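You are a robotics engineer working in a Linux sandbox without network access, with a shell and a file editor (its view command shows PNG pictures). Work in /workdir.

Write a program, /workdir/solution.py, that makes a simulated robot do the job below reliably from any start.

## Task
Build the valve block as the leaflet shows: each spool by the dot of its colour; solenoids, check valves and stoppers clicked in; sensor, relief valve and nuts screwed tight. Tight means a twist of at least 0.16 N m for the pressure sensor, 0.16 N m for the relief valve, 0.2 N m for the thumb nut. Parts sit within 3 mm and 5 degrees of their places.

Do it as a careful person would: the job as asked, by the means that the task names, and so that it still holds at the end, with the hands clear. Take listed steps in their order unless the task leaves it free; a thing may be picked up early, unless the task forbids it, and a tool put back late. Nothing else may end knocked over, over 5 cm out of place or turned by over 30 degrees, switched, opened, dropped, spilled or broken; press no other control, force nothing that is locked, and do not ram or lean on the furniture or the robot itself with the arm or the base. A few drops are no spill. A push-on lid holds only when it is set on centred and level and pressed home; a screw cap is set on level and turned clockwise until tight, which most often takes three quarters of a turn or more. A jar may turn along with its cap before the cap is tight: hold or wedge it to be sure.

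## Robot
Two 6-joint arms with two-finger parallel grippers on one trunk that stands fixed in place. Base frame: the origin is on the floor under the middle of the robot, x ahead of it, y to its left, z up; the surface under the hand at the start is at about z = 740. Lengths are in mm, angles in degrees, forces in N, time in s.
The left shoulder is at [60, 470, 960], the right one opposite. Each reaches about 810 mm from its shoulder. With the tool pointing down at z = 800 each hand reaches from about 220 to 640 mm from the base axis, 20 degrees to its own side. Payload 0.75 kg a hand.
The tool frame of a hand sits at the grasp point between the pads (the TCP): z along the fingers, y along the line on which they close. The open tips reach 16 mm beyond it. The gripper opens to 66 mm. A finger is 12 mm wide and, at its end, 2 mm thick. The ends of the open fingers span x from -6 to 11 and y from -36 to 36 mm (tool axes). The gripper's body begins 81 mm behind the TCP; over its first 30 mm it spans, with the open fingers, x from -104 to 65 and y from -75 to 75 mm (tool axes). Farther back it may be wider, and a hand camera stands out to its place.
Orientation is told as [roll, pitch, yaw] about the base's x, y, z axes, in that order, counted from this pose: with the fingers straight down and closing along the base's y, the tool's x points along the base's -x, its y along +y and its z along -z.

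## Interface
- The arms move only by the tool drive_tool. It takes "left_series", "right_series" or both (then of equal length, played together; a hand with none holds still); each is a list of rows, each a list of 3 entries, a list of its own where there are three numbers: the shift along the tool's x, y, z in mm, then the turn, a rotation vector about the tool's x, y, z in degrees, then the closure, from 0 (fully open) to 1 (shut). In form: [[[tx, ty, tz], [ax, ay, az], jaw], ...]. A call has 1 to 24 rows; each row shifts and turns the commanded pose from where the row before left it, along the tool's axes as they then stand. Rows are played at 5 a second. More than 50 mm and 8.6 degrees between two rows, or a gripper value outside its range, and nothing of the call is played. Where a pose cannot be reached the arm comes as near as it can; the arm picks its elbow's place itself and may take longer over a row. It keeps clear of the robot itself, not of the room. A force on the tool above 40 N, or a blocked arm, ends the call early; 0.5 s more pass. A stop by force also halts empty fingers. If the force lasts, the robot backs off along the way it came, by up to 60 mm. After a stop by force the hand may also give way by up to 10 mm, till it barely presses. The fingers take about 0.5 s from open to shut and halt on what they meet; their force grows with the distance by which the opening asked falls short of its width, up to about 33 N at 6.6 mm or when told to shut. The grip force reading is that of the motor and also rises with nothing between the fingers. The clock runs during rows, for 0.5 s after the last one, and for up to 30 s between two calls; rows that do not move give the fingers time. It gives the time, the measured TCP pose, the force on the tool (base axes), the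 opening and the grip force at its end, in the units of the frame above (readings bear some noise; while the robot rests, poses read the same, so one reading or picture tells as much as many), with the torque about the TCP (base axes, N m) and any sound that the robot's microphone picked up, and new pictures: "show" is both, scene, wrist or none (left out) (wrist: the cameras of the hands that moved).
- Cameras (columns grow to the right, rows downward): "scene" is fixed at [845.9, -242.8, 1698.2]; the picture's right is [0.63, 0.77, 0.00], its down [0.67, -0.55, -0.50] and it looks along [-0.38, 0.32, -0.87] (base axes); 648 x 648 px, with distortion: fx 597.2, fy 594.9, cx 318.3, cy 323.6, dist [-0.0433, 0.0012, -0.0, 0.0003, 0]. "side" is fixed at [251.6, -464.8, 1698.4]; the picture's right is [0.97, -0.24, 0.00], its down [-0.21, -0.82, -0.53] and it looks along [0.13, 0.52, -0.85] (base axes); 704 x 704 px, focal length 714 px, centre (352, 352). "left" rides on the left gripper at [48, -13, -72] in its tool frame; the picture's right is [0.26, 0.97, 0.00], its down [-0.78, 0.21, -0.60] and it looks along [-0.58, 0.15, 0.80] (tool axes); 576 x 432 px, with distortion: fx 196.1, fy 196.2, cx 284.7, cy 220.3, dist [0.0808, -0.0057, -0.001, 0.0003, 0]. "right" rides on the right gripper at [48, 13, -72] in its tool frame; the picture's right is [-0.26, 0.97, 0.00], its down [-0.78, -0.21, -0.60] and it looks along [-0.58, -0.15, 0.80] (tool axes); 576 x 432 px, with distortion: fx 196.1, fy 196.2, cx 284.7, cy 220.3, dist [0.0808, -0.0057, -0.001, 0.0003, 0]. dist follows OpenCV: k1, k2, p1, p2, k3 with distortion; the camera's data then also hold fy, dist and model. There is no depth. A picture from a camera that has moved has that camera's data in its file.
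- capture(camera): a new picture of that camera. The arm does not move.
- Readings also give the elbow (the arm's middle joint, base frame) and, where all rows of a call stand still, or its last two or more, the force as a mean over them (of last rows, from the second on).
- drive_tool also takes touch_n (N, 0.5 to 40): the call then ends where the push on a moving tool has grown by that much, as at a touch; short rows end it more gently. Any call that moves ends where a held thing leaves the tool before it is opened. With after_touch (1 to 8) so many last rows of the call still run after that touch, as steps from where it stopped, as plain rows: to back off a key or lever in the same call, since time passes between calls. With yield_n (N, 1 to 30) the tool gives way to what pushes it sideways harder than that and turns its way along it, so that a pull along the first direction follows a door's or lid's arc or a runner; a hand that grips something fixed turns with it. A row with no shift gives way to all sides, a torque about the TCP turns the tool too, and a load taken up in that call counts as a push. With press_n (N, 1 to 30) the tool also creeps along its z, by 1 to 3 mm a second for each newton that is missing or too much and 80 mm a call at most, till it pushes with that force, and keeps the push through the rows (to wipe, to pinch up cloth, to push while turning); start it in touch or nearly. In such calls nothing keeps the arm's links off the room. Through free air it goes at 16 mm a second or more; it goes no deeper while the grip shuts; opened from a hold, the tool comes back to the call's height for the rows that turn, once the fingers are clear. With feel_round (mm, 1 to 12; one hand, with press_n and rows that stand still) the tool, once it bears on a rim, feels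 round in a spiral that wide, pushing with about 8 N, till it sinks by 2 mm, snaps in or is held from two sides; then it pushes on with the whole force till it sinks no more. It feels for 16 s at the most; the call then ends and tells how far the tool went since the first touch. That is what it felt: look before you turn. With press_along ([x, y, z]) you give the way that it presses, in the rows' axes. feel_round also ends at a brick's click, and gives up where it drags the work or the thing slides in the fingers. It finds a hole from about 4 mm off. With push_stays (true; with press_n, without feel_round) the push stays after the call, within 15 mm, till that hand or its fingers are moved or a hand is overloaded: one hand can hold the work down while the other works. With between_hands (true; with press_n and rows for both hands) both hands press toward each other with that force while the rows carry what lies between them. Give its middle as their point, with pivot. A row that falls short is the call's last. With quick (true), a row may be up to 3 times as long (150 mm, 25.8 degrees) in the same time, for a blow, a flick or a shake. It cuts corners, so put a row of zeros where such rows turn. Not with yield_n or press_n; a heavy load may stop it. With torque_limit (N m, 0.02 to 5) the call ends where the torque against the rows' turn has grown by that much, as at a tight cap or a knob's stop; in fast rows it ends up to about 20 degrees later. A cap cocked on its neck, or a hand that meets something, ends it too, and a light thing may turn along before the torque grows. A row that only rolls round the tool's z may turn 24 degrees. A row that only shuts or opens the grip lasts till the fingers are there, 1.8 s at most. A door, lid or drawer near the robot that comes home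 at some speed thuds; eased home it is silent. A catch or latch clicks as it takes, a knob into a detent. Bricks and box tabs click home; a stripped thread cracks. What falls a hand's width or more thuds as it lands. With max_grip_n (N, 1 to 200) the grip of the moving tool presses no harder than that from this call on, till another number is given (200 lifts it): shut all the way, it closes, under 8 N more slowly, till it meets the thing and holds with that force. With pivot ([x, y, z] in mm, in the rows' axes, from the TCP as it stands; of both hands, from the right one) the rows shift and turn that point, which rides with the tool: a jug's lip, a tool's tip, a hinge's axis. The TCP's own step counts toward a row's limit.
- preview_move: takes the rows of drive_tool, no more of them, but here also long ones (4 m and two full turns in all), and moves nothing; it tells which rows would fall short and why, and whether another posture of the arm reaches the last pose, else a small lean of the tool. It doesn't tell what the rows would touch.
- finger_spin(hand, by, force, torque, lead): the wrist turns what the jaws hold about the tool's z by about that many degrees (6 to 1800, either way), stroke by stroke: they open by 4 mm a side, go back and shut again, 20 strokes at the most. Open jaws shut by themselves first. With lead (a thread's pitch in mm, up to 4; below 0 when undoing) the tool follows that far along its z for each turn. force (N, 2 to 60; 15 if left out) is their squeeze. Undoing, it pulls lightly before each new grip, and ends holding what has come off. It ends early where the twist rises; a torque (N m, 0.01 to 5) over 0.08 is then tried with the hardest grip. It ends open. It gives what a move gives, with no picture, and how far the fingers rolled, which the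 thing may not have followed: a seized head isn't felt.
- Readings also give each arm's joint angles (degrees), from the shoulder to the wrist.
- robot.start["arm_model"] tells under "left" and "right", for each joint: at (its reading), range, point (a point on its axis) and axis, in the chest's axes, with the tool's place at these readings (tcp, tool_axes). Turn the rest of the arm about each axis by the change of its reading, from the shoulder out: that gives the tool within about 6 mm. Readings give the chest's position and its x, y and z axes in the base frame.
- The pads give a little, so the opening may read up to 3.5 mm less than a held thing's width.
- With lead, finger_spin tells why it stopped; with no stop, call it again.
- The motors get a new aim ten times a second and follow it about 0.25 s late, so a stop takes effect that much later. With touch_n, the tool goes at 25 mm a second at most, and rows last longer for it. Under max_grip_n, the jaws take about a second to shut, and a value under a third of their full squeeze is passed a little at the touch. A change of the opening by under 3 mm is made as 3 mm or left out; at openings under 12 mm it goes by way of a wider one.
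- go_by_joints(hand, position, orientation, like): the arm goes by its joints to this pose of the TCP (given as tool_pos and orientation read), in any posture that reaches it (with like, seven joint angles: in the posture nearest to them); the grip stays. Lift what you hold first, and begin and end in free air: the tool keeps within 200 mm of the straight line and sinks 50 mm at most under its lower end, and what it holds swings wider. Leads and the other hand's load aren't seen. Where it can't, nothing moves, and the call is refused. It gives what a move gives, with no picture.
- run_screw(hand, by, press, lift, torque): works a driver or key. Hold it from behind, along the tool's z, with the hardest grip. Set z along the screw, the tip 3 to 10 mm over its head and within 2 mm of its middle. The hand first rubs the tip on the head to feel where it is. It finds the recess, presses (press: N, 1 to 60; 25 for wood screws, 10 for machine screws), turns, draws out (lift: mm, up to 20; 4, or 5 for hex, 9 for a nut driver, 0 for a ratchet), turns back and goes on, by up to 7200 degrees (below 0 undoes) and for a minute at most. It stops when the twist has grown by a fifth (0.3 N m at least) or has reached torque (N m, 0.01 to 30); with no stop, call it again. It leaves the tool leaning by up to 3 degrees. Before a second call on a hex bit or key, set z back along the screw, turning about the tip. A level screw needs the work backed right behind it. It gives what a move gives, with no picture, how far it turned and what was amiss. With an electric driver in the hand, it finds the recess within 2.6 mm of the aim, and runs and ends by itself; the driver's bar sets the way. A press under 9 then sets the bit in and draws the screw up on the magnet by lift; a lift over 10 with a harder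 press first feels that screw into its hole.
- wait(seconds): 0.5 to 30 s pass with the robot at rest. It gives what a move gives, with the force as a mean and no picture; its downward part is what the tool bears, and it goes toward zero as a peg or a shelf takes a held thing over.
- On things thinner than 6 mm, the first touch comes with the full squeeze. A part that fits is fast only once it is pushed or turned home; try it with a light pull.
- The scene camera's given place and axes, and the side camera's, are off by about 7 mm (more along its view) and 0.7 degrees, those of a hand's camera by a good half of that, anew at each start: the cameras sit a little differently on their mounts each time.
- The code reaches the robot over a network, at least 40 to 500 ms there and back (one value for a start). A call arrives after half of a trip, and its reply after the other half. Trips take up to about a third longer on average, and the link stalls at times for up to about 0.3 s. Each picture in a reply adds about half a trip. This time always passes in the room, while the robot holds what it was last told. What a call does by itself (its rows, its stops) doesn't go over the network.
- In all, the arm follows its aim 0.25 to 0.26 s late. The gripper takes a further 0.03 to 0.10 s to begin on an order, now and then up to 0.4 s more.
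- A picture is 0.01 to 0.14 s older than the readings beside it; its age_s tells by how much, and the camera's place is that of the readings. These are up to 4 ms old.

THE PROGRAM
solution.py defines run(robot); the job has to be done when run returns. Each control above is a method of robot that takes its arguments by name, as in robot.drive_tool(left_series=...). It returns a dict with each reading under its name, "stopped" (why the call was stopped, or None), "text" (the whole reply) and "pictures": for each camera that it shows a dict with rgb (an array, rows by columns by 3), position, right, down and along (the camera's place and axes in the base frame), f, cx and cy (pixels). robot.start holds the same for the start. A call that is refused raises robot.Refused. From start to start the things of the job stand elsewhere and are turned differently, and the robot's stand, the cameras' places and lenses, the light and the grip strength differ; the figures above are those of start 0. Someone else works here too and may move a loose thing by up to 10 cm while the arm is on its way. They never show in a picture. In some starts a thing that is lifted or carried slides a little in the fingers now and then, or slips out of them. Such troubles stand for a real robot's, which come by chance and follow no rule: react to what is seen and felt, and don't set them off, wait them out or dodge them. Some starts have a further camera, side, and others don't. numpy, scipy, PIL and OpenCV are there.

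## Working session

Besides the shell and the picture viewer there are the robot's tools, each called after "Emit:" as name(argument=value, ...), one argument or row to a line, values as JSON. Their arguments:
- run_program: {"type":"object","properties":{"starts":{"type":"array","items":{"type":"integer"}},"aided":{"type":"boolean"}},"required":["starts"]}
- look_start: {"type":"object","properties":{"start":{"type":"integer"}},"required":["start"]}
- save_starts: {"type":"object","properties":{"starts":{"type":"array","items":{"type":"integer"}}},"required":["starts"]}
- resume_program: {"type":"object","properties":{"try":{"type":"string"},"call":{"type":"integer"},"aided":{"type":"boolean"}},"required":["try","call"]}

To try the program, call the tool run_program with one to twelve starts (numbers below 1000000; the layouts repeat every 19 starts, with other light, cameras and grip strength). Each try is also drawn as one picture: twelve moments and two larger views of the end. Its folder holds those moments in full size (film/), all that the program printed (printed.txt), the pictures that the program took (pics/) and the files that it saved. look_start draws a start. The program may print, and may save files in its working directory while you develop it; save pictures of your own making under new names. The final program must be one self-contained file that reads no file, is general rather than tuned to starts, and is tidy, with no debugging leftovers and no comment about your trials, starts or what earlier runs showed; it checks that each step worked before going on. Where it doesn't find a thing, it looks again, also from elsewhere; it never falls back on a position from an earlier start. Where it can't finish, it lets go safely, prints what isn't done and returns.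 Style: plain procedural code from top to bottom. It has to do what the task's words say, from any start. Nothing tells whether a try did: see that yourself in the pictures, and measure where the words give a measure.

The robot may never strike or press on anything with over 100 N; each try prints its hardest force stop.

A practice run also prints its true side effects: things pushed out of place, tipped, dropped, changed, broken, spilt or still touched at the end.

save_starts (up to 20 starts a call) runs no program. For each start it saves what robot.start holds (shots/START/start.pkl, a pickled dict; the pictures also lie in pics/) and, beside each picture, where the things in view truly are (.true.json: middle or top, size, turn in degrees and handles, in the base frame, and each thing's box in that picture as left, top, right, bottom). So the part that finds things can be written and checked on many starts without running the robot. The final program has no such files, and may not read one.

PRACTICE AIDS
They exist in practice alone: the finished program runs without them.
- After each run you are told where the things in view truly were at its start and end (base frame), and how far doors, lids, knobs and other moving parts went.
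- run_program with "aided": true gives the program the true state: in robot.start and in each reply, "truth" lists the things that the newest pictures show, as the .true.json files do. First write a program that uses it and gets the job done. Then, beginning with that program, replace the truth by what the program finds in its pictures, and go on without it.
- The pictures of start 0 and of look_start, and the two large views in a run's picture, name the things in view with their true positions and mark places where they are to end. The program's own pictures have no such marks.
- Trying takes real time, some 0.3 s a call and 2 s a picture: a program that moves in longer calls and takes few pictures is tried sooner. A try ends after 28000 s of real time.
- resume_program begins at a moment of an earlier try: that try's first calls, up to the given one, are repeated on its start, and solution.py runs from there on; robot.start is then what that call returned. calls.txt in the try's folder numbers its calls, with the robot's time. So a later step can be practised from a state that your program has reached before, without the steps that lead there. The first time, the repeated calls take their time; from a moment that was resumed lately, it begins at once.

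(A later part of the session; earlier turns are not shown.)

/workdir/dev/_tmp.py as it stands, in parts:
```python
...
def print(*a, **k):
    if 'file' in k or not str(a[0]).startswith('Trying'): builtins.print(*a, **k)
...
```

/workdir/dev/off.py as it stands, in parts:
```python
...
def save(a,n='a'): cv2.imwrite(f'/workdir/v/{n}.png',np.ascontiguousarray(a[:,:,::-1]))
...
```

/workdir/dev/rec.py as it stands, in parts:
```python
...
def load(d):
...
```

View /tmp/sheet.png

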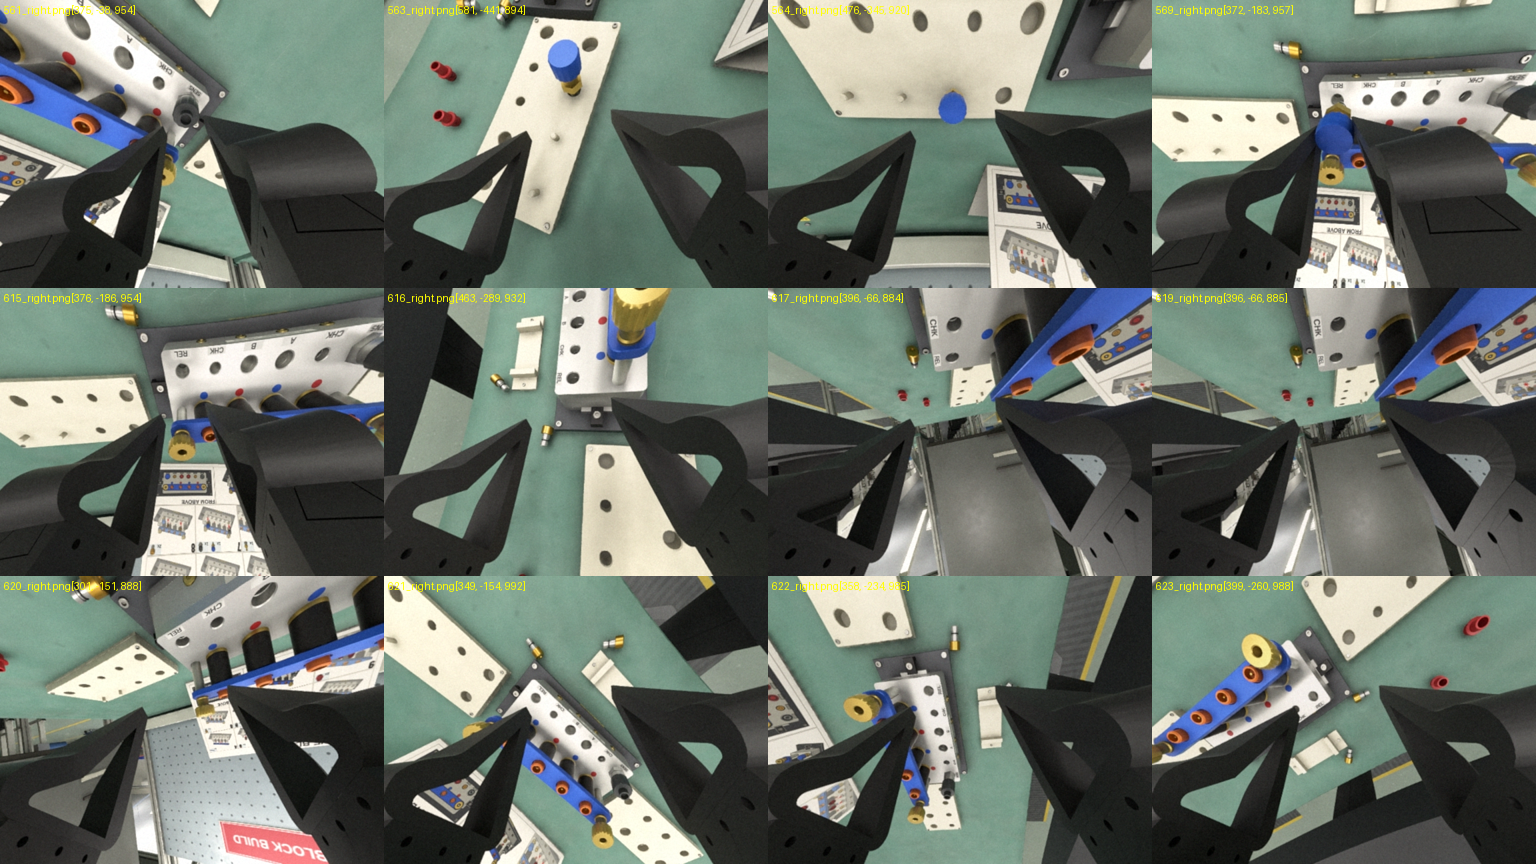

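```bash
cd /workdir && python3 - <<'E'
import glob,json
from PIL import Image, ImageDraw
fs=[('126',n) for n in ('207_left','208_left','211_left','212_left','248_left','249_left','253_left','260_left','267_left','268_left','302_left','303_left','305_left','311_left','338_left','339_left')]
W,H=384,288
out=Image.new('RGB',(W*4,H*4))
for i,(s,n) in enumerate(fs):
    f=f'runs/039_start{s}/pics/{n}.png'
    im=Image.open(f).convert('RGB').resize((W,H)); c=json.load(open(f[:-4]+'.json'))
    ImageDraw.Draw(im).text((4,4),n+str([round(x) for x in c['position']]),fill=(255,255,0))
    out.paste(im,(W*(i%4),H*(i//4)))
out.save('/tmp/sheet.png')
E
ls runs/039_start126/pics/*.png | sed 's/.*\///; s/.png//; s/_left/L/; s/_right/R/; s/_scene/S/; s/_side/D/' | tr '\n' ' ' | cut -c1-900; grep -n "HOVER =" src/*.py; cat src/50_plan.py
```

```text
000L 000R 000S 000D 006S 007D 008L 010L 011L 015L 016L 017L 019L 023R 024R 026R 028R 031R 032R 034R 036R 038R 039R 042L 044L 045L 046L 048L 051L 052L 058L 071L 073L 075L 081L 093L 097L 098L 104L 119L 121L 123L 128L 139L 143L 144L 146L 148L 153L 164L 166L 168L 173L 183L 186L 189L 190L 191L 192L 194L 195L 198L 206L 207L 208L 211L 212L 214L 224L 225L 226L 227L 228L 229L 230L 231L 233L 234L 235L 236L 237L 239R 240R 241R 242R 244R 245R 248L 249L 253L 260L 267L 268L 278L 279L 280L 281L 282L 283L 285L 286L 287L 288L 289L 290L 292R 293R 294R 295R 296R 297R 299R 302L 303L 305L 311L 316L 317L 318L 319L 320L 321L 322L 323L 324L 325L 326L 328R 330R 331R 332R 333R 334R 335R 338L 339L 345L 356L 357L 358L 359L 360L 361L 362L 363L 364L 367R 368R 369R 370R 371R 372R 373R 374R 375R 376R 377R 378R 381L 382L 383L 384L 385L 386L 387L 388L 389L 390L 391L 392L 393L 394L 395L 397L 398L 399L 401R 402R 403R 404R 
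src/50_plan.py:6:HOVER = 45.0


# ---------------------------------------------------------------- planning the grasps

CRAMPED = np.array([np.inf, 8.0, 4.5, 2.2, 0.8, 0.0, 0.0, 0.0])
HOVER = 45.0
REGRASP_COST = 9.0


def firm_grip(kind, height, depth, axis):
    """A part's middle in the tool frame and the width at which the fingers meet it, when it is gripped at about some height.

    The grip moves along the part till no finger's edge bears on a step, which would squeeze it out. Gives how far it moved, too.
    """
    p = np.array([3.5, 0, depth]) - (height - half_length(kind)) * axis
    if kind == "strap":
        return p, 2 * stack(kind)[2][0], 0
    face = np.array([(x, 0, z) for z in np.arange(16, -30, -1.5)
                     for x in np.linspace(*(np.interp(z, FINGER[:, 0], FINGER[:, k]) for k in (1, 2)), 9)]) - p
    low, high, radii, _ = stack(kind)
    along, shifts = (face @ axis)[:, None], np.arange(-9, 9.1, 0.5)[:, None, None]
    room = (radii ** 2 - (face ** 2).sum(1, keepdims=True) + along ** 2) * (along + shifts > low) * (along + shifts < high)
    widths = 2 * np.sqrt(np.maximum(room.max((1, 2)), 0))
    firm = (ndimage.maximum_filter1d(widths, 11) - ndimage.minimum_filter1d(widths, 11) < 2.5) & (ndimage.minimum_filter1d(widths, 19) > 0)
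    moved = np.where(firm & (np.abs(shifts.ravel()) < 4.6), np.abs(shifts.ravel() - 0.1), 12 + np.abs(shifts.ravel()))
    k = moved.argmin()
    return p - shifts[k, 0] * axis, widths[k], moved[k]


def grasps(kind):
    """The ways to hold a part, in the tool frame. The usual ones grip it where it can be fitted from."""
    key = ("grasps", kind)
    if key not in STATE:
        rows, (depth, *heights) = [], GRIPS[kind]
        for height in heights:
            for less, play in ((0, 9.0), (3 * (depth < 9), 6.5), (12 - depth, 6.5)):
                for axis in about(1, -np.arange(-180, 180, 7.5)) @ -UP:
                    p, width, moved = firm_grip(kind, height, depth + less, axis)
                    usual = height == heights[0] and depth + less < 12 or kind == "strap"
                    cost = 0.3 * less + (play < 9) + 2 * (height != heights[0]) + 3 * (depth + less >= 12) + 0.5 * max(moved - 1, 0)
                    rows.append((p, axis, [0, 1, 0], depth + less, width, width + play, cost, usual))
        length = 2 * half_length(kind)
        for side, lean, depth, x in product((1, -1) if length < 60 else (), (0, 10, -10), (7, 9.5, 11.5), (0, 2, 3.5, 5, 7)):
            cost = 4 + abs(x - 3.5) + 3 * (depth > 10) + abs(lean) / 5
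            rows.append(([x, 0, depth], about(0, lean)[:, 1] * side, [1, 0, 0], depth, length, length + 8 + abs(lean) / 10, cost, False))
        STATE[key] = dict(zip(("p", "axis", "across", "depth", "width", "opening", "cost", "usual"), map(np.array, zip(*rows))))
    return STATE[key]


def grasp(kind, index):
    return {"kind": kind, "index": index, **{name: column[index] for name, column in grasps(kind).items()}}


def tool_for(held, p, axis, line):
    """The tool pose that puts a held part at a place and along an axis, with the grasp's cross line along a given line."""
    line = unit(line - axis * (line * axis).sum(-1, keepdims=True))
    axes = (np.stack([axis + 0 * line, line, cross(axis + 0 * line, line)], -1)
            @ np.stack([held["axis"], held["across"], cross(held["axis"], held["across"])], -2))
    return p - apply(axes, held["p"]), axes


def way_in(axes):
    """The steepest line along which the open fingers pass by what lies between them."""
    return unit(UP - axes[..., 1] * axes[..., 2:, 1])


def cross_lines(kind, axis, exact):
    """The lines square to a part's axis along which it may be gripped."""
    rolls = np.arange(0, 360, 7.5 if exact else 20)
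    if abs(axis[2]) < 0.7:
        rolls = np.add.outer([0.0, 180.0], np.arange(-50, 51, 10) if exact else [-20, 0, 20]).ravel()
    rolls = np.radians([0, 180] if kind == "strap" else rolls)
    u, v = square_to(axis)
    return np.outer(np.cos(rolls), u) + np.outer(np.sin(rolls), v)


def tool_cost(hand, p, axes, rise, opening, maps, floor):
    """How awkward tool poses are that are reached from above: infinite where they can't be had."""
    q = posture(hand, p, axes)
    good = np.nonzero(slack(hand, q) > 0)[0]
    room = np.full(len(q), -1.0)
    room[good] = np.minimum(slack(hand, q[good]), slack(hand, posture(hand, p[good] + way_in(axes[good]) * rise, axes[good])))
    cost = np.where(room > 0, np.maximum(14 - room, 0) / 5 + np.maximum(25 - q[:, 4], 0) / 8 + np.abs(q[:, 3]) / 70 + np.abs(q[:, 5]) / 250
                    + (angle_between(axes[:, :, 2], -UP) / 35) ** 2 + np.abs(axes[:, 2, 1]) * 6, np.inf)
    good = np.nonzero(room > 0)[0]
    if maps is not None and len(good):
        fingers = (finger_points(0) + opening[good, None, None, None] * np.array([[[0, 0.5, 0]], [[0, -0.5, 0]]])).reshape(len(good), -1, 3)
        fingers = (p[good, None] + fingers @ back(axes[good])).astype(np.float32)
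        free = (fingers[..., 2] > height_at(maps[..., 0], fingers) - 0.8).all(1)
        cost[good[~free]], good, fingers = np.inf, good[free], fingers[free]
        if len(good):
            fingers[..., 2] = np.maximum(fingers[..., 2], floor + 9.5)
            body = arm_clearance(hand, maps, q[good], np.zeros((0, 3)))
            margin = np.minimum(np.maximum(clearance(maps, fingers), 0), np.where(body < 8, body * 0.6, body))
            cost[good] += CRAMPED[np.searchsorted(MARGINS, margin, side="right")]
    return cost


def loosened(held, axis, slip):
    """Grasps in which the closing fingers are to swing a part round by some degrees and to shift it by some mm, and its axis then."""
    swing, shift = slip
    return ({**held, "p": held["p"] + [0, shift, 0], "opening": held["opening"] + 0.7 * abs(swing) + 2 * abs(shift)},
            about(2, swing) @ axis)


def floor_under(p):
    return height_at(STATE["heights"], p + ring(4) * 4).min()


def grasp_costs(kind, places, axis, wanted, maps=None, rise=HOVER, slip=(0, 0), path=False):
    """For a part at some places, or along a path of them: the cost of each wanted grasp by each hand, and its cross line."""
    table, axis = loosened(grasps(kind), axis, slip)
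    lines, wanted = cross_lines(kind, axis, maps is not None), wanted & (table["opening"] <= FULL_OPENING)
    shift, axes = tool_for({name: table[name][:, None] for name in ("p", "axis", "across")}, np.zeros(3), axis, lines[None])
    tips = places[:, 2].max() + shift[..., 2] + (axes[..., 2, :] @ finger_points(0)[0, :2].T).min(-1)
    kept = np.nonzero((axes[..., 2, 2] < -0.5) & (np.abs(axes[..., 2, 1]) < 0.6) & (tips > TABLE_Z - 1) & wanted[:, None])
    p, axes = (places[:, None] + shift[kept]).reshape(-1, 3), np.tile(axes[kept], (len(places), 1, 1))
    opening = np.tile(table["opening"][kept[0]], len(places))
    costs = np.full((len(places), 2) + shift.shape[:2], np.inf, np.float32)
    floor = floor_under(places[0])
    for k, hand in enumerate(SIDE):
        costs[:, k][:, kept[0], kept[1]] = tool_cost(hand, p, axes, rise, opening, maps, floor).reshape(len(places), -1)
    costs = costs.max(0) if path else costs
    return costs.min(-1) + table["cost"] / 2, lines[costs.argmin(-1)]


def pick_costs(part, maps, freedom):
    """For each hand and grasp: the cost of taking a part up, the cross line, and the slip as the fingers close."""
    kind, table = part["kind"], grasps(part["kind"])
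    slips = [(0, 0)]
    if freedom > 2 and kind != "strap":
        slips += [(0, 7), (0, -7), (0, 14), (0, -14), (0, 21), (0, -21)]
        if abs(part["axis"][2]) < 0.4:
            slips += [(swing * a, shift * b) for swing, shift in ((7, 0), (15, 0), (30, 0), (43, 0), (15, 9), (30, 4))
                      for a in (1, -1) for b in (1, -1)]
    slips = np.array(list(dict.fromkeys(slips)))
    middle = (np.abs(((table["p"] - [3.5, 0, 9]) * table["axis"]).sum(1)) < 14) & (table["axis"][:, 1] == 0)
    costs, lines = (np.concatenate(column) for column in zip(*(
        grasp_costs(kind, part["p"][None], part["axis"], (table["usual"] | (freedom > 1)) & (middle | (abs(slip[0]) < 10)), maps, slip=slip)
        for slip in slips)))
    costs = costs + (np.abs(slips) @ [0.11, 0.25] + 2 * slips.any(1))[:, None, None]
    best = costs.argmin(0)
    return costs.min(0) + part.get("failed", 0), np.take_along_axis(lines, best[None, ..., None], 0)[0], slips[best]


def seat(kind, x, y):
    """A part as it is to sit in the block."""
    half = STRAP_THICKNESS / 2 if kind == "strap" else half_length(kind)
    axis = about(2, STATE["fixture"]["block"][3])[:, 1] if kind == "strap" else UP
    return {"kind": kind, "p": on_fixture("block", [x, y, FITS[kind][2] + half]), "axis": axis}


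def raised_to(seat, height):
    """The middle of a part that stands over its seat with its lower end at some height over the block's top."""
    return seat["p"] + UP * (height - FITS[seat["kind"]][2])


def seat_costs(seat, maps):
    kind, (meets, let_go, _) = seat["kind"], FITS[seat["kind"]]
    costs, lines = grasp_costs(kind, raised_to(seat, let_go)[None], seat["axis"], grasps(kind)["usual"], maps, max(meets, 0) - let_go + 28)
    return costs[0] + STATE["failed"].get(kind, 0), lines[0]


def blame(hand, held):
    """Further costs for a grasp that failed and for those like it."""
    alike = angle_between(grasps(held["kind"])["axis"], held["axis"]) < 20
    return 1 + 3.0 * np.outer([other == hand for other in SIDE], alike)


def free_places(kind, maps, near):
    """Places on the mat with room for a part and the fingers, the nearest to a point first."""
    low, high = STATE["bench"]
    xs, ys = np.arange(low[0] + 55, STATE["fixture"]["block"][0] + 60, 14), np.arange(low[1] + 55, high[1] - 55, 14)
    grid = np.stack(np.meshgrid(xs, ys, [TABLE_Z]), -1).reshape(-1, 3)
    around = np.vstack([ring(8) * 12, ring(16) * (half_length(kind) + 10)]) + UP * 9.5
    grid = grid[clearance(maps, grid[:, None] + around) >= MARGINS[-1]]
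    places = np.zeros((0, 3))
    for place in grid[np.argsort(np.linalg.norm(grid[:, :2] - near[:2], axis=1))]:
        if len(places) < 40 and np.linalg.norm(places - place, axis=1).min(initial=99) > 50:
            places = np.vstack([places, place])
    return places


def on_its_head(part):
    return bool(part["axis"][2] < -0.9)


def stations(part, maps, near, wanted):
    """Poses in which a part can be put down to be gripped anew, with a first guess at the costs of the grasps there."""
    kind = part["kind"]
    places, poses, costs = free_places(kind, maps, near), [], [np.zeros((0, 2, len(wanted)))]
    for axis in [UP] * (kind != "check valve") + [-UP] * on_its_head(part) + list(ring(12)) if len(places) else []:
        middles = places + UP * (half_length(kind) if axis[2] else stack(kind)[2].max())
        poses += [{"kind": kind, "p": p, "axis": axis} for p in middles]
        costs.append(grasp_costs(kind, middles, axis, wanted)[0] + 1.5)
    return poses, np.concatenate(costs)


def plan_move(part, seats, freedom, to_seat=True, holder=None):
    """The next move of a part toward one of some seats. Freedom 1 allows ways over the table, 2 any grasp, 3 slips."""
    kind, maps, usual = part["kind"], obstacles(part), grasps(part["kind"])["usual"]
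    if holder is None:
        source, source_lines, slips = pick_costs(part, maps, freedom)
    else:
        source, source_lines, slips = np.full((2, len(usual)), np.inf), np.zeros((2, len(usual), 3)), np.zeros((2, len(usual), 2))
        source[list(SIDE).index(holder), ARM[holder]["held"]["index"]] = 0
    ends, onward = list(seats), np.zeros(len(seats))
    costs, lines = (list(column) for column in zip(*(seat_costs(seat, maps) for seat in seats)))
    costs, wanted = np.array(costs), usual | (source.min(0) < source.min() + 4) | on_its_head(part)
    if freedom and kind != "strap" and np.isfinite(source).any():
        poses, guessed = stations(part, obstacles(), (part["p"] + seats[0]["p"]) / 2, wanted)
        ends, lines, costs = ends + poses, lines + [None] * len(poses), np.concatenate([costs, guessed])
        onward = np.append(onward, np.full(len(poses), np.inf))
    barred = np.where((np.arange(len(ends)) < len(seats))[:, None, None] & (slips.any(-1) | (not to_seat)), np.inf, 0)
    for _ in range(40):
        rests = [onward]
        for _ in range(2):
            holding = (costs + rests[-1][:, None, None]).min(0)
            rests.append(np.minimum(onward, (costs + holding).min((1, 2)) + REGRASP_COST))
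        chain, start = [], source + barred
        for rest in rests[::-1]:
            options = start + costs + rest[:, None, None]
            chain.append((options.min(),) + np.unravel_index(options.argmin(), options.shape))
            start = costs[chain[-1][1]]
            if chain[-1][1] < len(seats):
                break
        vague = [end for _, end, _, _ in chain if lines[end] is None]
        if not vague or not np.isfinite(chain[0][0]):
            break
        for end in vague:
            costs[end], lines[end] = (a[0] for a in grasp_costs(kind, ends[end]["p"][None], ends[end]["axis"], wanted, maps))
    total, end, hand, index = chain[0]
    if not np.isfinite(total) or lines[end] is None:
        return {"cost": np.inf}
    return {"cost": total, "part": part, "hand": list(SIDE)[hand], "grasp": index, "slip": slips[hand, index], "end": ends[end],
            "to seat": end < len(seats), "line": source_lines[hand, index], "end line": lines[end][hand, index]}


def best_move(parts, seats):
    """The best move of any of some parts; more freedom is taken only where the moves without it are awkward."""
    best = {"cost": np.inf}
    for freedom, enough in enumerate((REGRASP_COST + 6, REGRASP_COST + 14, REGRASP_COST + 20, np.inf)):
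        best = min([best] + [plan_move(part, seats, freedom) for part in parts], key=lambda move: move["cost"])
        if best["cost"] < enough:
            break
    return best


def push_goals(part):
    """Straight pushes after which a part could be taken up, as cost, direction and length, the best first.

    A lying part rolls square to its axis or slides along it.
    """
    maps, goals, lengths = obstacles(part), [], np.arange(22.0, 130, 12)
    hull = np.maximum(hull_points(part)[::3], [0, -np.inf, TABLE_Z + 5])
    ways = about(2, np.arange(0, 360, 90.0)) @ unit(part["axis"] * [1, 1, 0]) if abs(part["axis"][2]) < 0.7 else ring(12)
    for way in ways:
        costs = []
        for length in lengths:
            if clearance(maps, hull + way * length) >= 0 and length == lengths[len(costs)]:
                costs.append(min(pick_costs({**part, "p": part["p"] + way * length, "failed": 0}, maps, 2)[0].min(), 30))
        goals += [(np.mean(costs[max(k - 1, 0):k + 2]) + lengths[k] / 30 + 4 * abs(way @ part["axis"]), way, lengths[k])
                  for k in range(len(costs)) if costs[k] < 30]
    return sorted(goals, key=lambda goal: goal[0])


def plan_push(part):
    """The best move in which a long part, held by its upper end, pushes a part to where it can be taken up."""
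    maps, best = obstacles(part), {"cost": np.inf}
    pushers = [other for other in but(STATE["loose"], part) if 20 < half_length(other["kind"]) < 40]
    sources = [pick_costs(other, obstacles(other), 2) for other in pushers]
    axes = [UP] + [unit(UP + 0.6 * unit((shoulder - part["p"]) * [1, 1, 0])) for shoulder in STATE["shoulder"].values()]
    for gain, way, length in push_goals(part)[:30]:
        for kind, axis in product(sorted({other["kind"] for other in pushers}), axes) if gain + 6 < best["cost"] else ():
            radius, table = stack(kind)[2][0], grasps(kind)
            near = radius + 1 - ((hull_points(part) - part["p"]) @ way).min()
            path = part["p"] * [1, 1, 0] + np.outer(np.linspace(-near - 7, length - near, 5), way)
            path += UP * (TABLE_Z + 4 + radius * np.hypot(*axis[:2]))
            if clearance(maps, path[:, None] + ring(8) * radius).min() < MARGINS[1]:
                continue
            path += axis * half_length(kind)
            costs, lines = grasp_costs(kind, path, axis, ((GRIP_POINT - table["p"]) * table["axis"]).sum(1) > 4, maps, path=True)
            for other, (source, source_lines, slips) in zip(pushers, sources):
                if other["kind"] == kind and gain + (source + costs).min() < best["cost"]:
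                    at = np.unravel_index((source + costs).argmin(), costs.shape)
                    best = {"cost": gain + source[at] + costs[at], "part": other, "hand": list(SIDE)[at[0]], "grasp": at[1],
                            "slip": slips[at], "line": source_lines[at], "pushed": part, "shift": way * length,
                            "path": path[[0, -1]], "end axis": axis, "end line": lines[at]}
    return best
```

View /tmp/sheet.png

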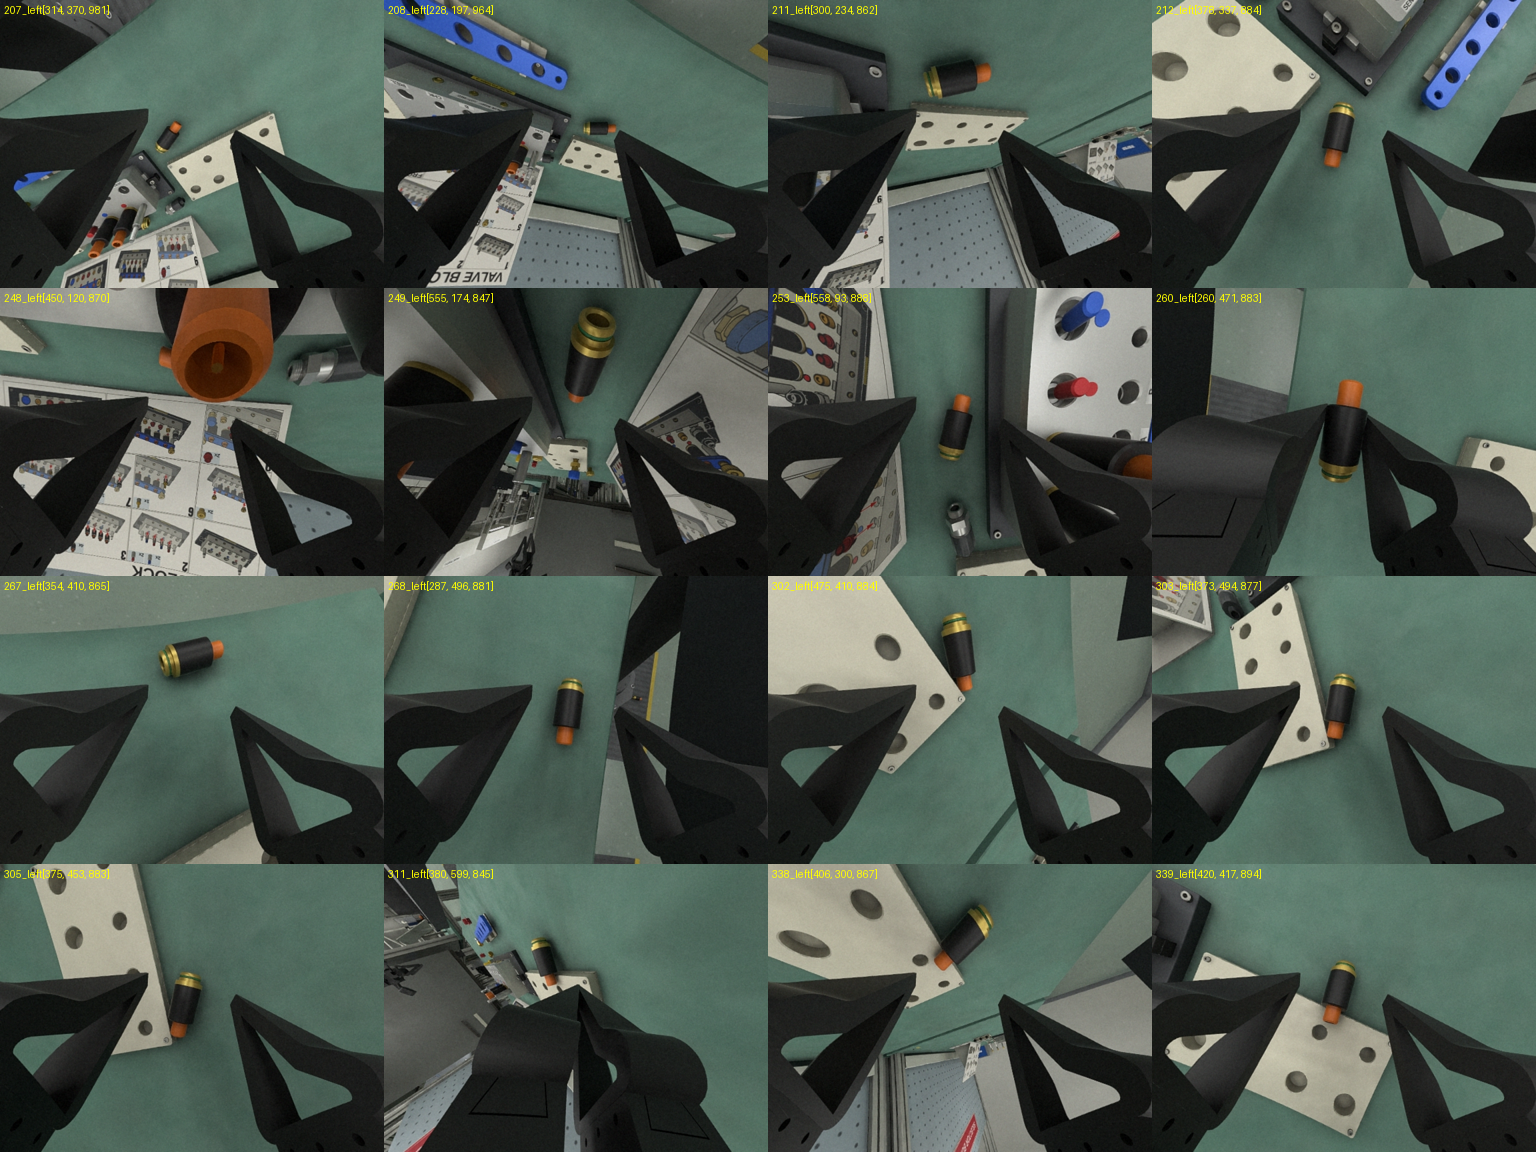

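```bash
cd /workdir && python3 - <<'E'
import glob,json
from PIL import Image, ImageDraw
import os
def find(s,n): return glob.glob(f'runs/039_start{s}/pics/{n:03d}_*.png')[0]
fs=[(126,345),(126,356),(126,357),(126,358),(133,255),(133,256),(133,264),(133,274),(130,783),(130,784),(130,790),(130,799)]
W,H=384,288
out=Image.new('RGB',(W*4,H*4))
l=sorted(glob.glob('runs/039_start131/pics/*.png'),key=lambda p:int(p.split('/')[-1].split('_')[0]))
print(' '.join(p.split('/')[-1][:5] for p in l[25:75]), '...', ' '.join(p.split('/')[-1][:5] for p in l[-12:]))
fl=[find(*f) for f in fs]+[l[-1],l[-2],l[-3],l[-4]]
for i,f in enumerate(fl):
    im=Image.open(f).convert('RGB').resize((W,H)); c=json.load(open(f[:-4]+'.json'))
    ImageDraw.Draw(im).text((4,4),f[14:].replace('/pics','')+str([round(x) for x in c['position']]),fill=(255,255,0))
    out.paste(im,(W*(i%4),H*(i//4)))
out.save('/tmp/sheet.png')
E
```

```text
047_l 048_l 049_l 051_l 055_r 056_r 058_r 060_r 062_r 063_r 066_r 072_r 073_r 074_r 081_r 083_r 084_r 092_r 093_r 095_r 102_r 103_r 104_r 111_r 112_r 113_r 117_r 118_r 126_r 139_r 141_r 142_r 148_r 158_r 161_r 162_r 169_r 193_r 196_l 197_l 203_l 222_l 225_l 226_l 233_l 242_l 247_r 248_r 251_l 252_l ... 828_r 829_r 830_r 832_r 833_r 834_r 836_r 837_r 838_r 840_l 841_l 842_l
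```

View /tmp/sheet.png

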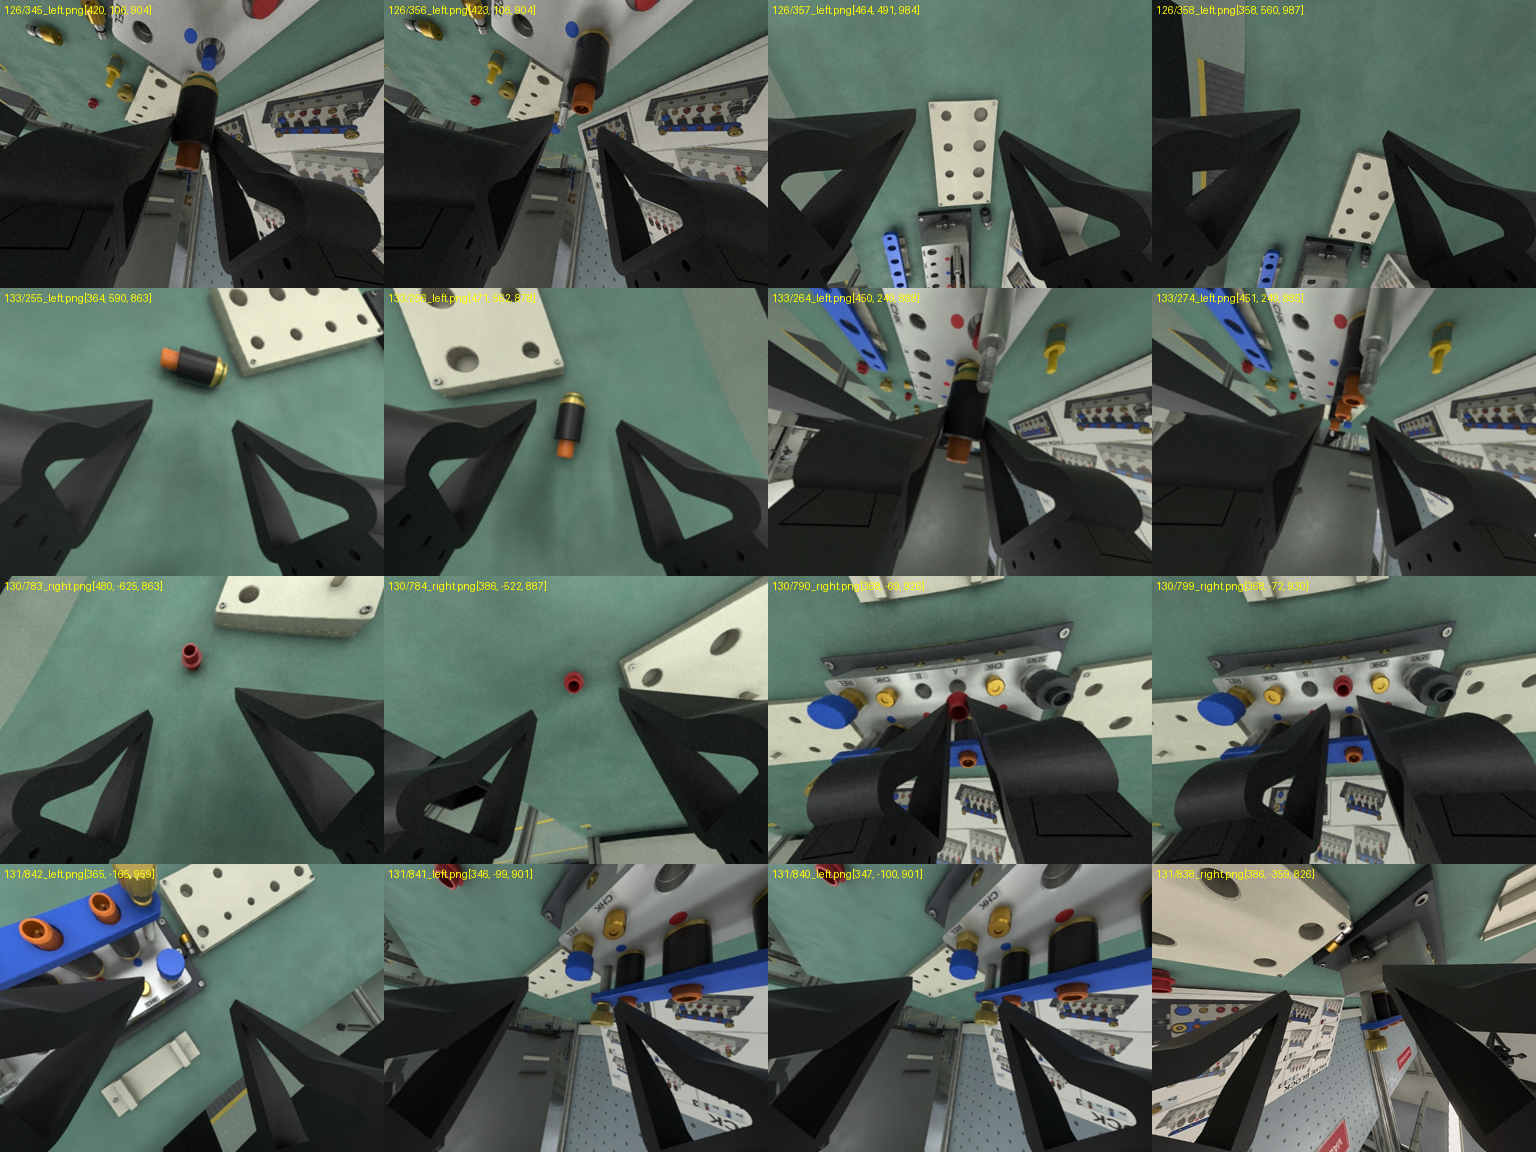

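```bash
cd /workdir && cat dev/trace.py | head -70; cat dev/rec.py; ls -d runs/0{2,3}*/ | sed 's/_start.*//' | uniq -c | tr '\n' ' '; grep -l "left the tool" runs/*/log.txt | wc -l
```

```text
# dev only: logs the handling steps
import os, resource
NAMES = {'shift solenoid': 'solenoid', 'oil strainer': 'strainer', 'port stopper': 'stopper', 'thumb nut': 'nut', 'pressure sensor': 'sensor', 'retaining strap': 'strap'}
def tru(r):
    B = STATE['fixture'].get('block')
    if B is None or not r.get('truth'): return
    B0 = np.array([round((B[0] - 45) / 50) * 50 + 45, round(B[1] / 50) * 50, 797.])
    STATE['truth'] = [(NAMES.get(t['name'], t['name']), on_fixture('block', np.array(t['centre']) - B0), t['tilt'], t['yaw']) for t in r['truth']]
    return True
def vs_truth(kind, p):
    c = [t for t in STATE.get('truth', []) if t[0] == kind and np.linalg.norm(t[1] - p) < 40]
    if not c: return 'nt'
    t = min(c, key=lambda t: np.linalg.norm(t[1] - p)); return 'e %s t%d y%d' % (f1(t[1] - p), t[2], t[3])
def f1(a): return ','.join('%.1f' % x for x in a)
def f0(a): return ','.join('%.0f' % x for x in a)
DEPTH = [0]
def short(a):
    if isinstance(a, dict):
        if 'hand' in a and 'grasp' in a:
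            g = grasp(a['part']['kind'], a['grasp']); return '<%s %s %s b%.0f%s%s cost %.0f/%.0f -> %s %s>' % (a['hand'], g['kind'], f0(a['part']['p']), np.degrees(np.arctan2(g['axis'][0], -g['axis'][2])), 'E' if g['axis'][1] else '' if g['usual'] else '*', a['slip'] if a['slip'].any() else '', 0, a['cost'], 'push' if 'shift' in a else 'seat' if a['to seat'] else 'table', f0(a['shift'] if 'shift' in a else a['end']['p']))
        if 'kind' in a: return '<%s %s t%.0f y%.0f%s%s>' % (a['kind'], f0(a['p']), angle_between(a['axis'], UP), np.degrees(np.arctan2(a['axis'][1], a['axis'][0])), ' sh%.2f' % a['share'] if 'share' in a else '', ' sn%.2f' % a['seen'] if 'seen' in a else '')
        if 'cost' in a: return 'NO MOVE'
        return ''
    if isinstance(a, np.ndarray): return f1(a) if a.size < 7 else ''
    if isinstance(a, (float, np.floating)): return '%.1f' % a
    if isinstance(a, (list, tuple)): return '[%s]' % ' '.join(map(short, a)) if len(a) < 3 and a and short(a[0]) else '[%d]' % len(a)
    return str(a)
def slim(parts): return [{n: p[n] for n in ('kind', 'p', 'axis', 'share', 'sure', 'done') if n in p} for p in parts]
def traced(name):
    f = globals()[name]
    def g(*a, **k):
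        log(' ' * DEPTH[0] + name, *[s for s in map(short, a) if s]); DEPTH[0] += 1; STATE['robot'].note = dict(STATE['robot'].note, **{name: 1}); t = time.process_time()
        try: r = f(*a, **k)
        except Trouble as e:
            if not getattr(e, 'logged', 0): log(' ' * DEPTH[0] + 'TROUBLE', e); e.logged = 1
            raise
        finally: DEPTH[0] -= 1; CPU[name] = CPU.get(name, 0) + time.process_time() - t
        if short(r) and r is not None: log(' ' * DEPTH[0] + ' =', name, short(r), vs_truth(r['kind'], r['p']) if isinstance(r, dict) and 'kind' in r else '')
        if name in ('survey', 'search'):
            for p in STATE['loose']: log('   loose', short(p))
        if name == 'survey': pickle.dump((ARM, {k: v for k, v in STATE.items() if k != 'robot' and not isinstance(k, tuple) and k not in ('colour table', 'looks')}), open('cal.pkl', 'wb')); log('rss', resource.getrusage(0).ru_maxrss // 1024, STATE['dots'], STATE['fixture'], STATE['leaflet'])
        return r
    globals()[name] = g
CPU = {}
_call = call
def call(control, **k):
    hand = k.get('hand') or ('left' if 'left_series' in k else 'right' if 'right_series' in k else None)
    if hand and k.get('show', 'none') != 'none': STATE['robot'].note = dict(STATE['robot'].note, held=ARM[hand]['held'] and {n: v for n, v in ARM[hand]['held'].items() if n != 'origin'}, loose=slim(STATE['loose']), fitted=slim(STATE['fitted']))
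    r = _call(control, **k); fresh = tru(r)
    if hand:
        a = ARM[hand]; P, A = pose_now(hand); p, x = tool_pose(hand, a['aim']); B = STATE['fixture'].get('block', np.zeros(4)); h = a['held']
        log(' ' * DEPTH[0] + '.', hand[0], len(k.get(hand + '_series', [])), f1(P - B[:3]), 'm', f1(P - p), 'F', f0(a['force']), 'T%.2f' % a['torque'][2], 'w%.1f' % a['width'], str(r['stopped'])[:90] if r['stopped'] else '', 'SHORT' if 'short by' in r['text'] else '', r.get('heard') or '', 'PIC' if r.get('pictures') else '',
            vs_truth(h['kind'], P + A @ h['p']) if fresh and h else vs_truth(STATE['fitted'][-1]['kind'], STATE['fitted'][-1]['p']) if fresh and STATE['fitted'] and np.linalg.norm(STATE['fitted'][-1]['p'] - P) < 90 else '')
    return r
_rated = rated
def rated(part, views):
    r = _rated(part, views)
    if 'seat' in part: log(' ' * DEPTH[0] + 'SEATED', short(r))
    return r
_measure = measure
def measure(part, views, others):
    r = _measure(part, views, others)
    if 'dots' in STATE and STATE['robot'].n > STATE.setdefault('n survey', STATE['robot'].n): log(' ' * DEPTH[0] + 'measure', short(r), len(views), vs_truth(r['kind'], r['p']))
    return r
for _n in [n for n in 'survey fetch_early take_back do_step best_move look_before take_up put_down put_in feel_for_hole find_hole held_by_hole lead_in set_aside screw_tight turning_grasp search inspect review make_room push_aside check_hold press_home final_check'.split() if n in globals()]: traced(_n)
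_finish = finish
def finish(*a):
    _finish(*a); log('END rss', resource.getrusage(0).ru_maxrss // 1024, {k: round(v) for k, v in CPU.items()})
real_run = run_src
import builtins
"""Development recorder: keeps each call and reply (pictures as png) in the try's folder."""
import pickle, os, time, cv2, numpy as np
class Rec:
    def __init__(s,robot):
        s.r=robot; s.Refused=robot.Refused; s.start=robot.start; s.n=0; s.note={}
        os.makedirs('my',exist_ok=True); s.f=open('log.pkl','wb'); s.put('start',{},robot.start,0)
    def put(s,name,kw,rep,dt):
        d=dict(rep); pics={}
        for c,p in (rep.get('pictures') or {}).items():
            fn=f'my/{s.n:04d}_{c}.png'; cv2.imwrite(fn,np.ascontiguousarray(p['rgb'][:,:,::-1]),[cv2.IMWRITE_PNG_COMPRESSION,1])
            pics[c]={k:v for k,v in p.items() if k!='rgb'}; pics[c]['file']=fn
        d['pictures']=pics
        pickle.dump(dict(n=s.n,name=name,kw=kw,rep=d,dt=dt,note=s.note),s.f); s.f.flush(); s.note={}
    def __getattr__(s,name):
        def call(**kw):
            t=time.time(); rep=getattr(s.r,name)(**kw); s.n+=1; s.put(name,kw,rep,time.time()-t); return rep
        return call
def load(d):
    out=[]
    with open(d+'/log.pkl','rb') as f:
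        while True:
            try: out.append(pickle.load(f))
            except EOFError: break
    for e in out:
        for p in e['rep']['pictures'].values(): p['file']=d+'/'+p['file']
    return out
def rgb(p): return cv2.imread(p['file'])[:,:,::-1].copy()
      1 runs/020       6 runs/021      12 runs/022      12 runs/023       2 runs/024      12 runs/025      12 runs/026      12 runs/027       4 runs/028      12 runs/029      12 runs/030       1 runs/031       4 runs/032      12 runs/033      12 runs/034       1 runs/035       1 runs/036       1 runs/037      12 runs/038      12 runs/039 53
```

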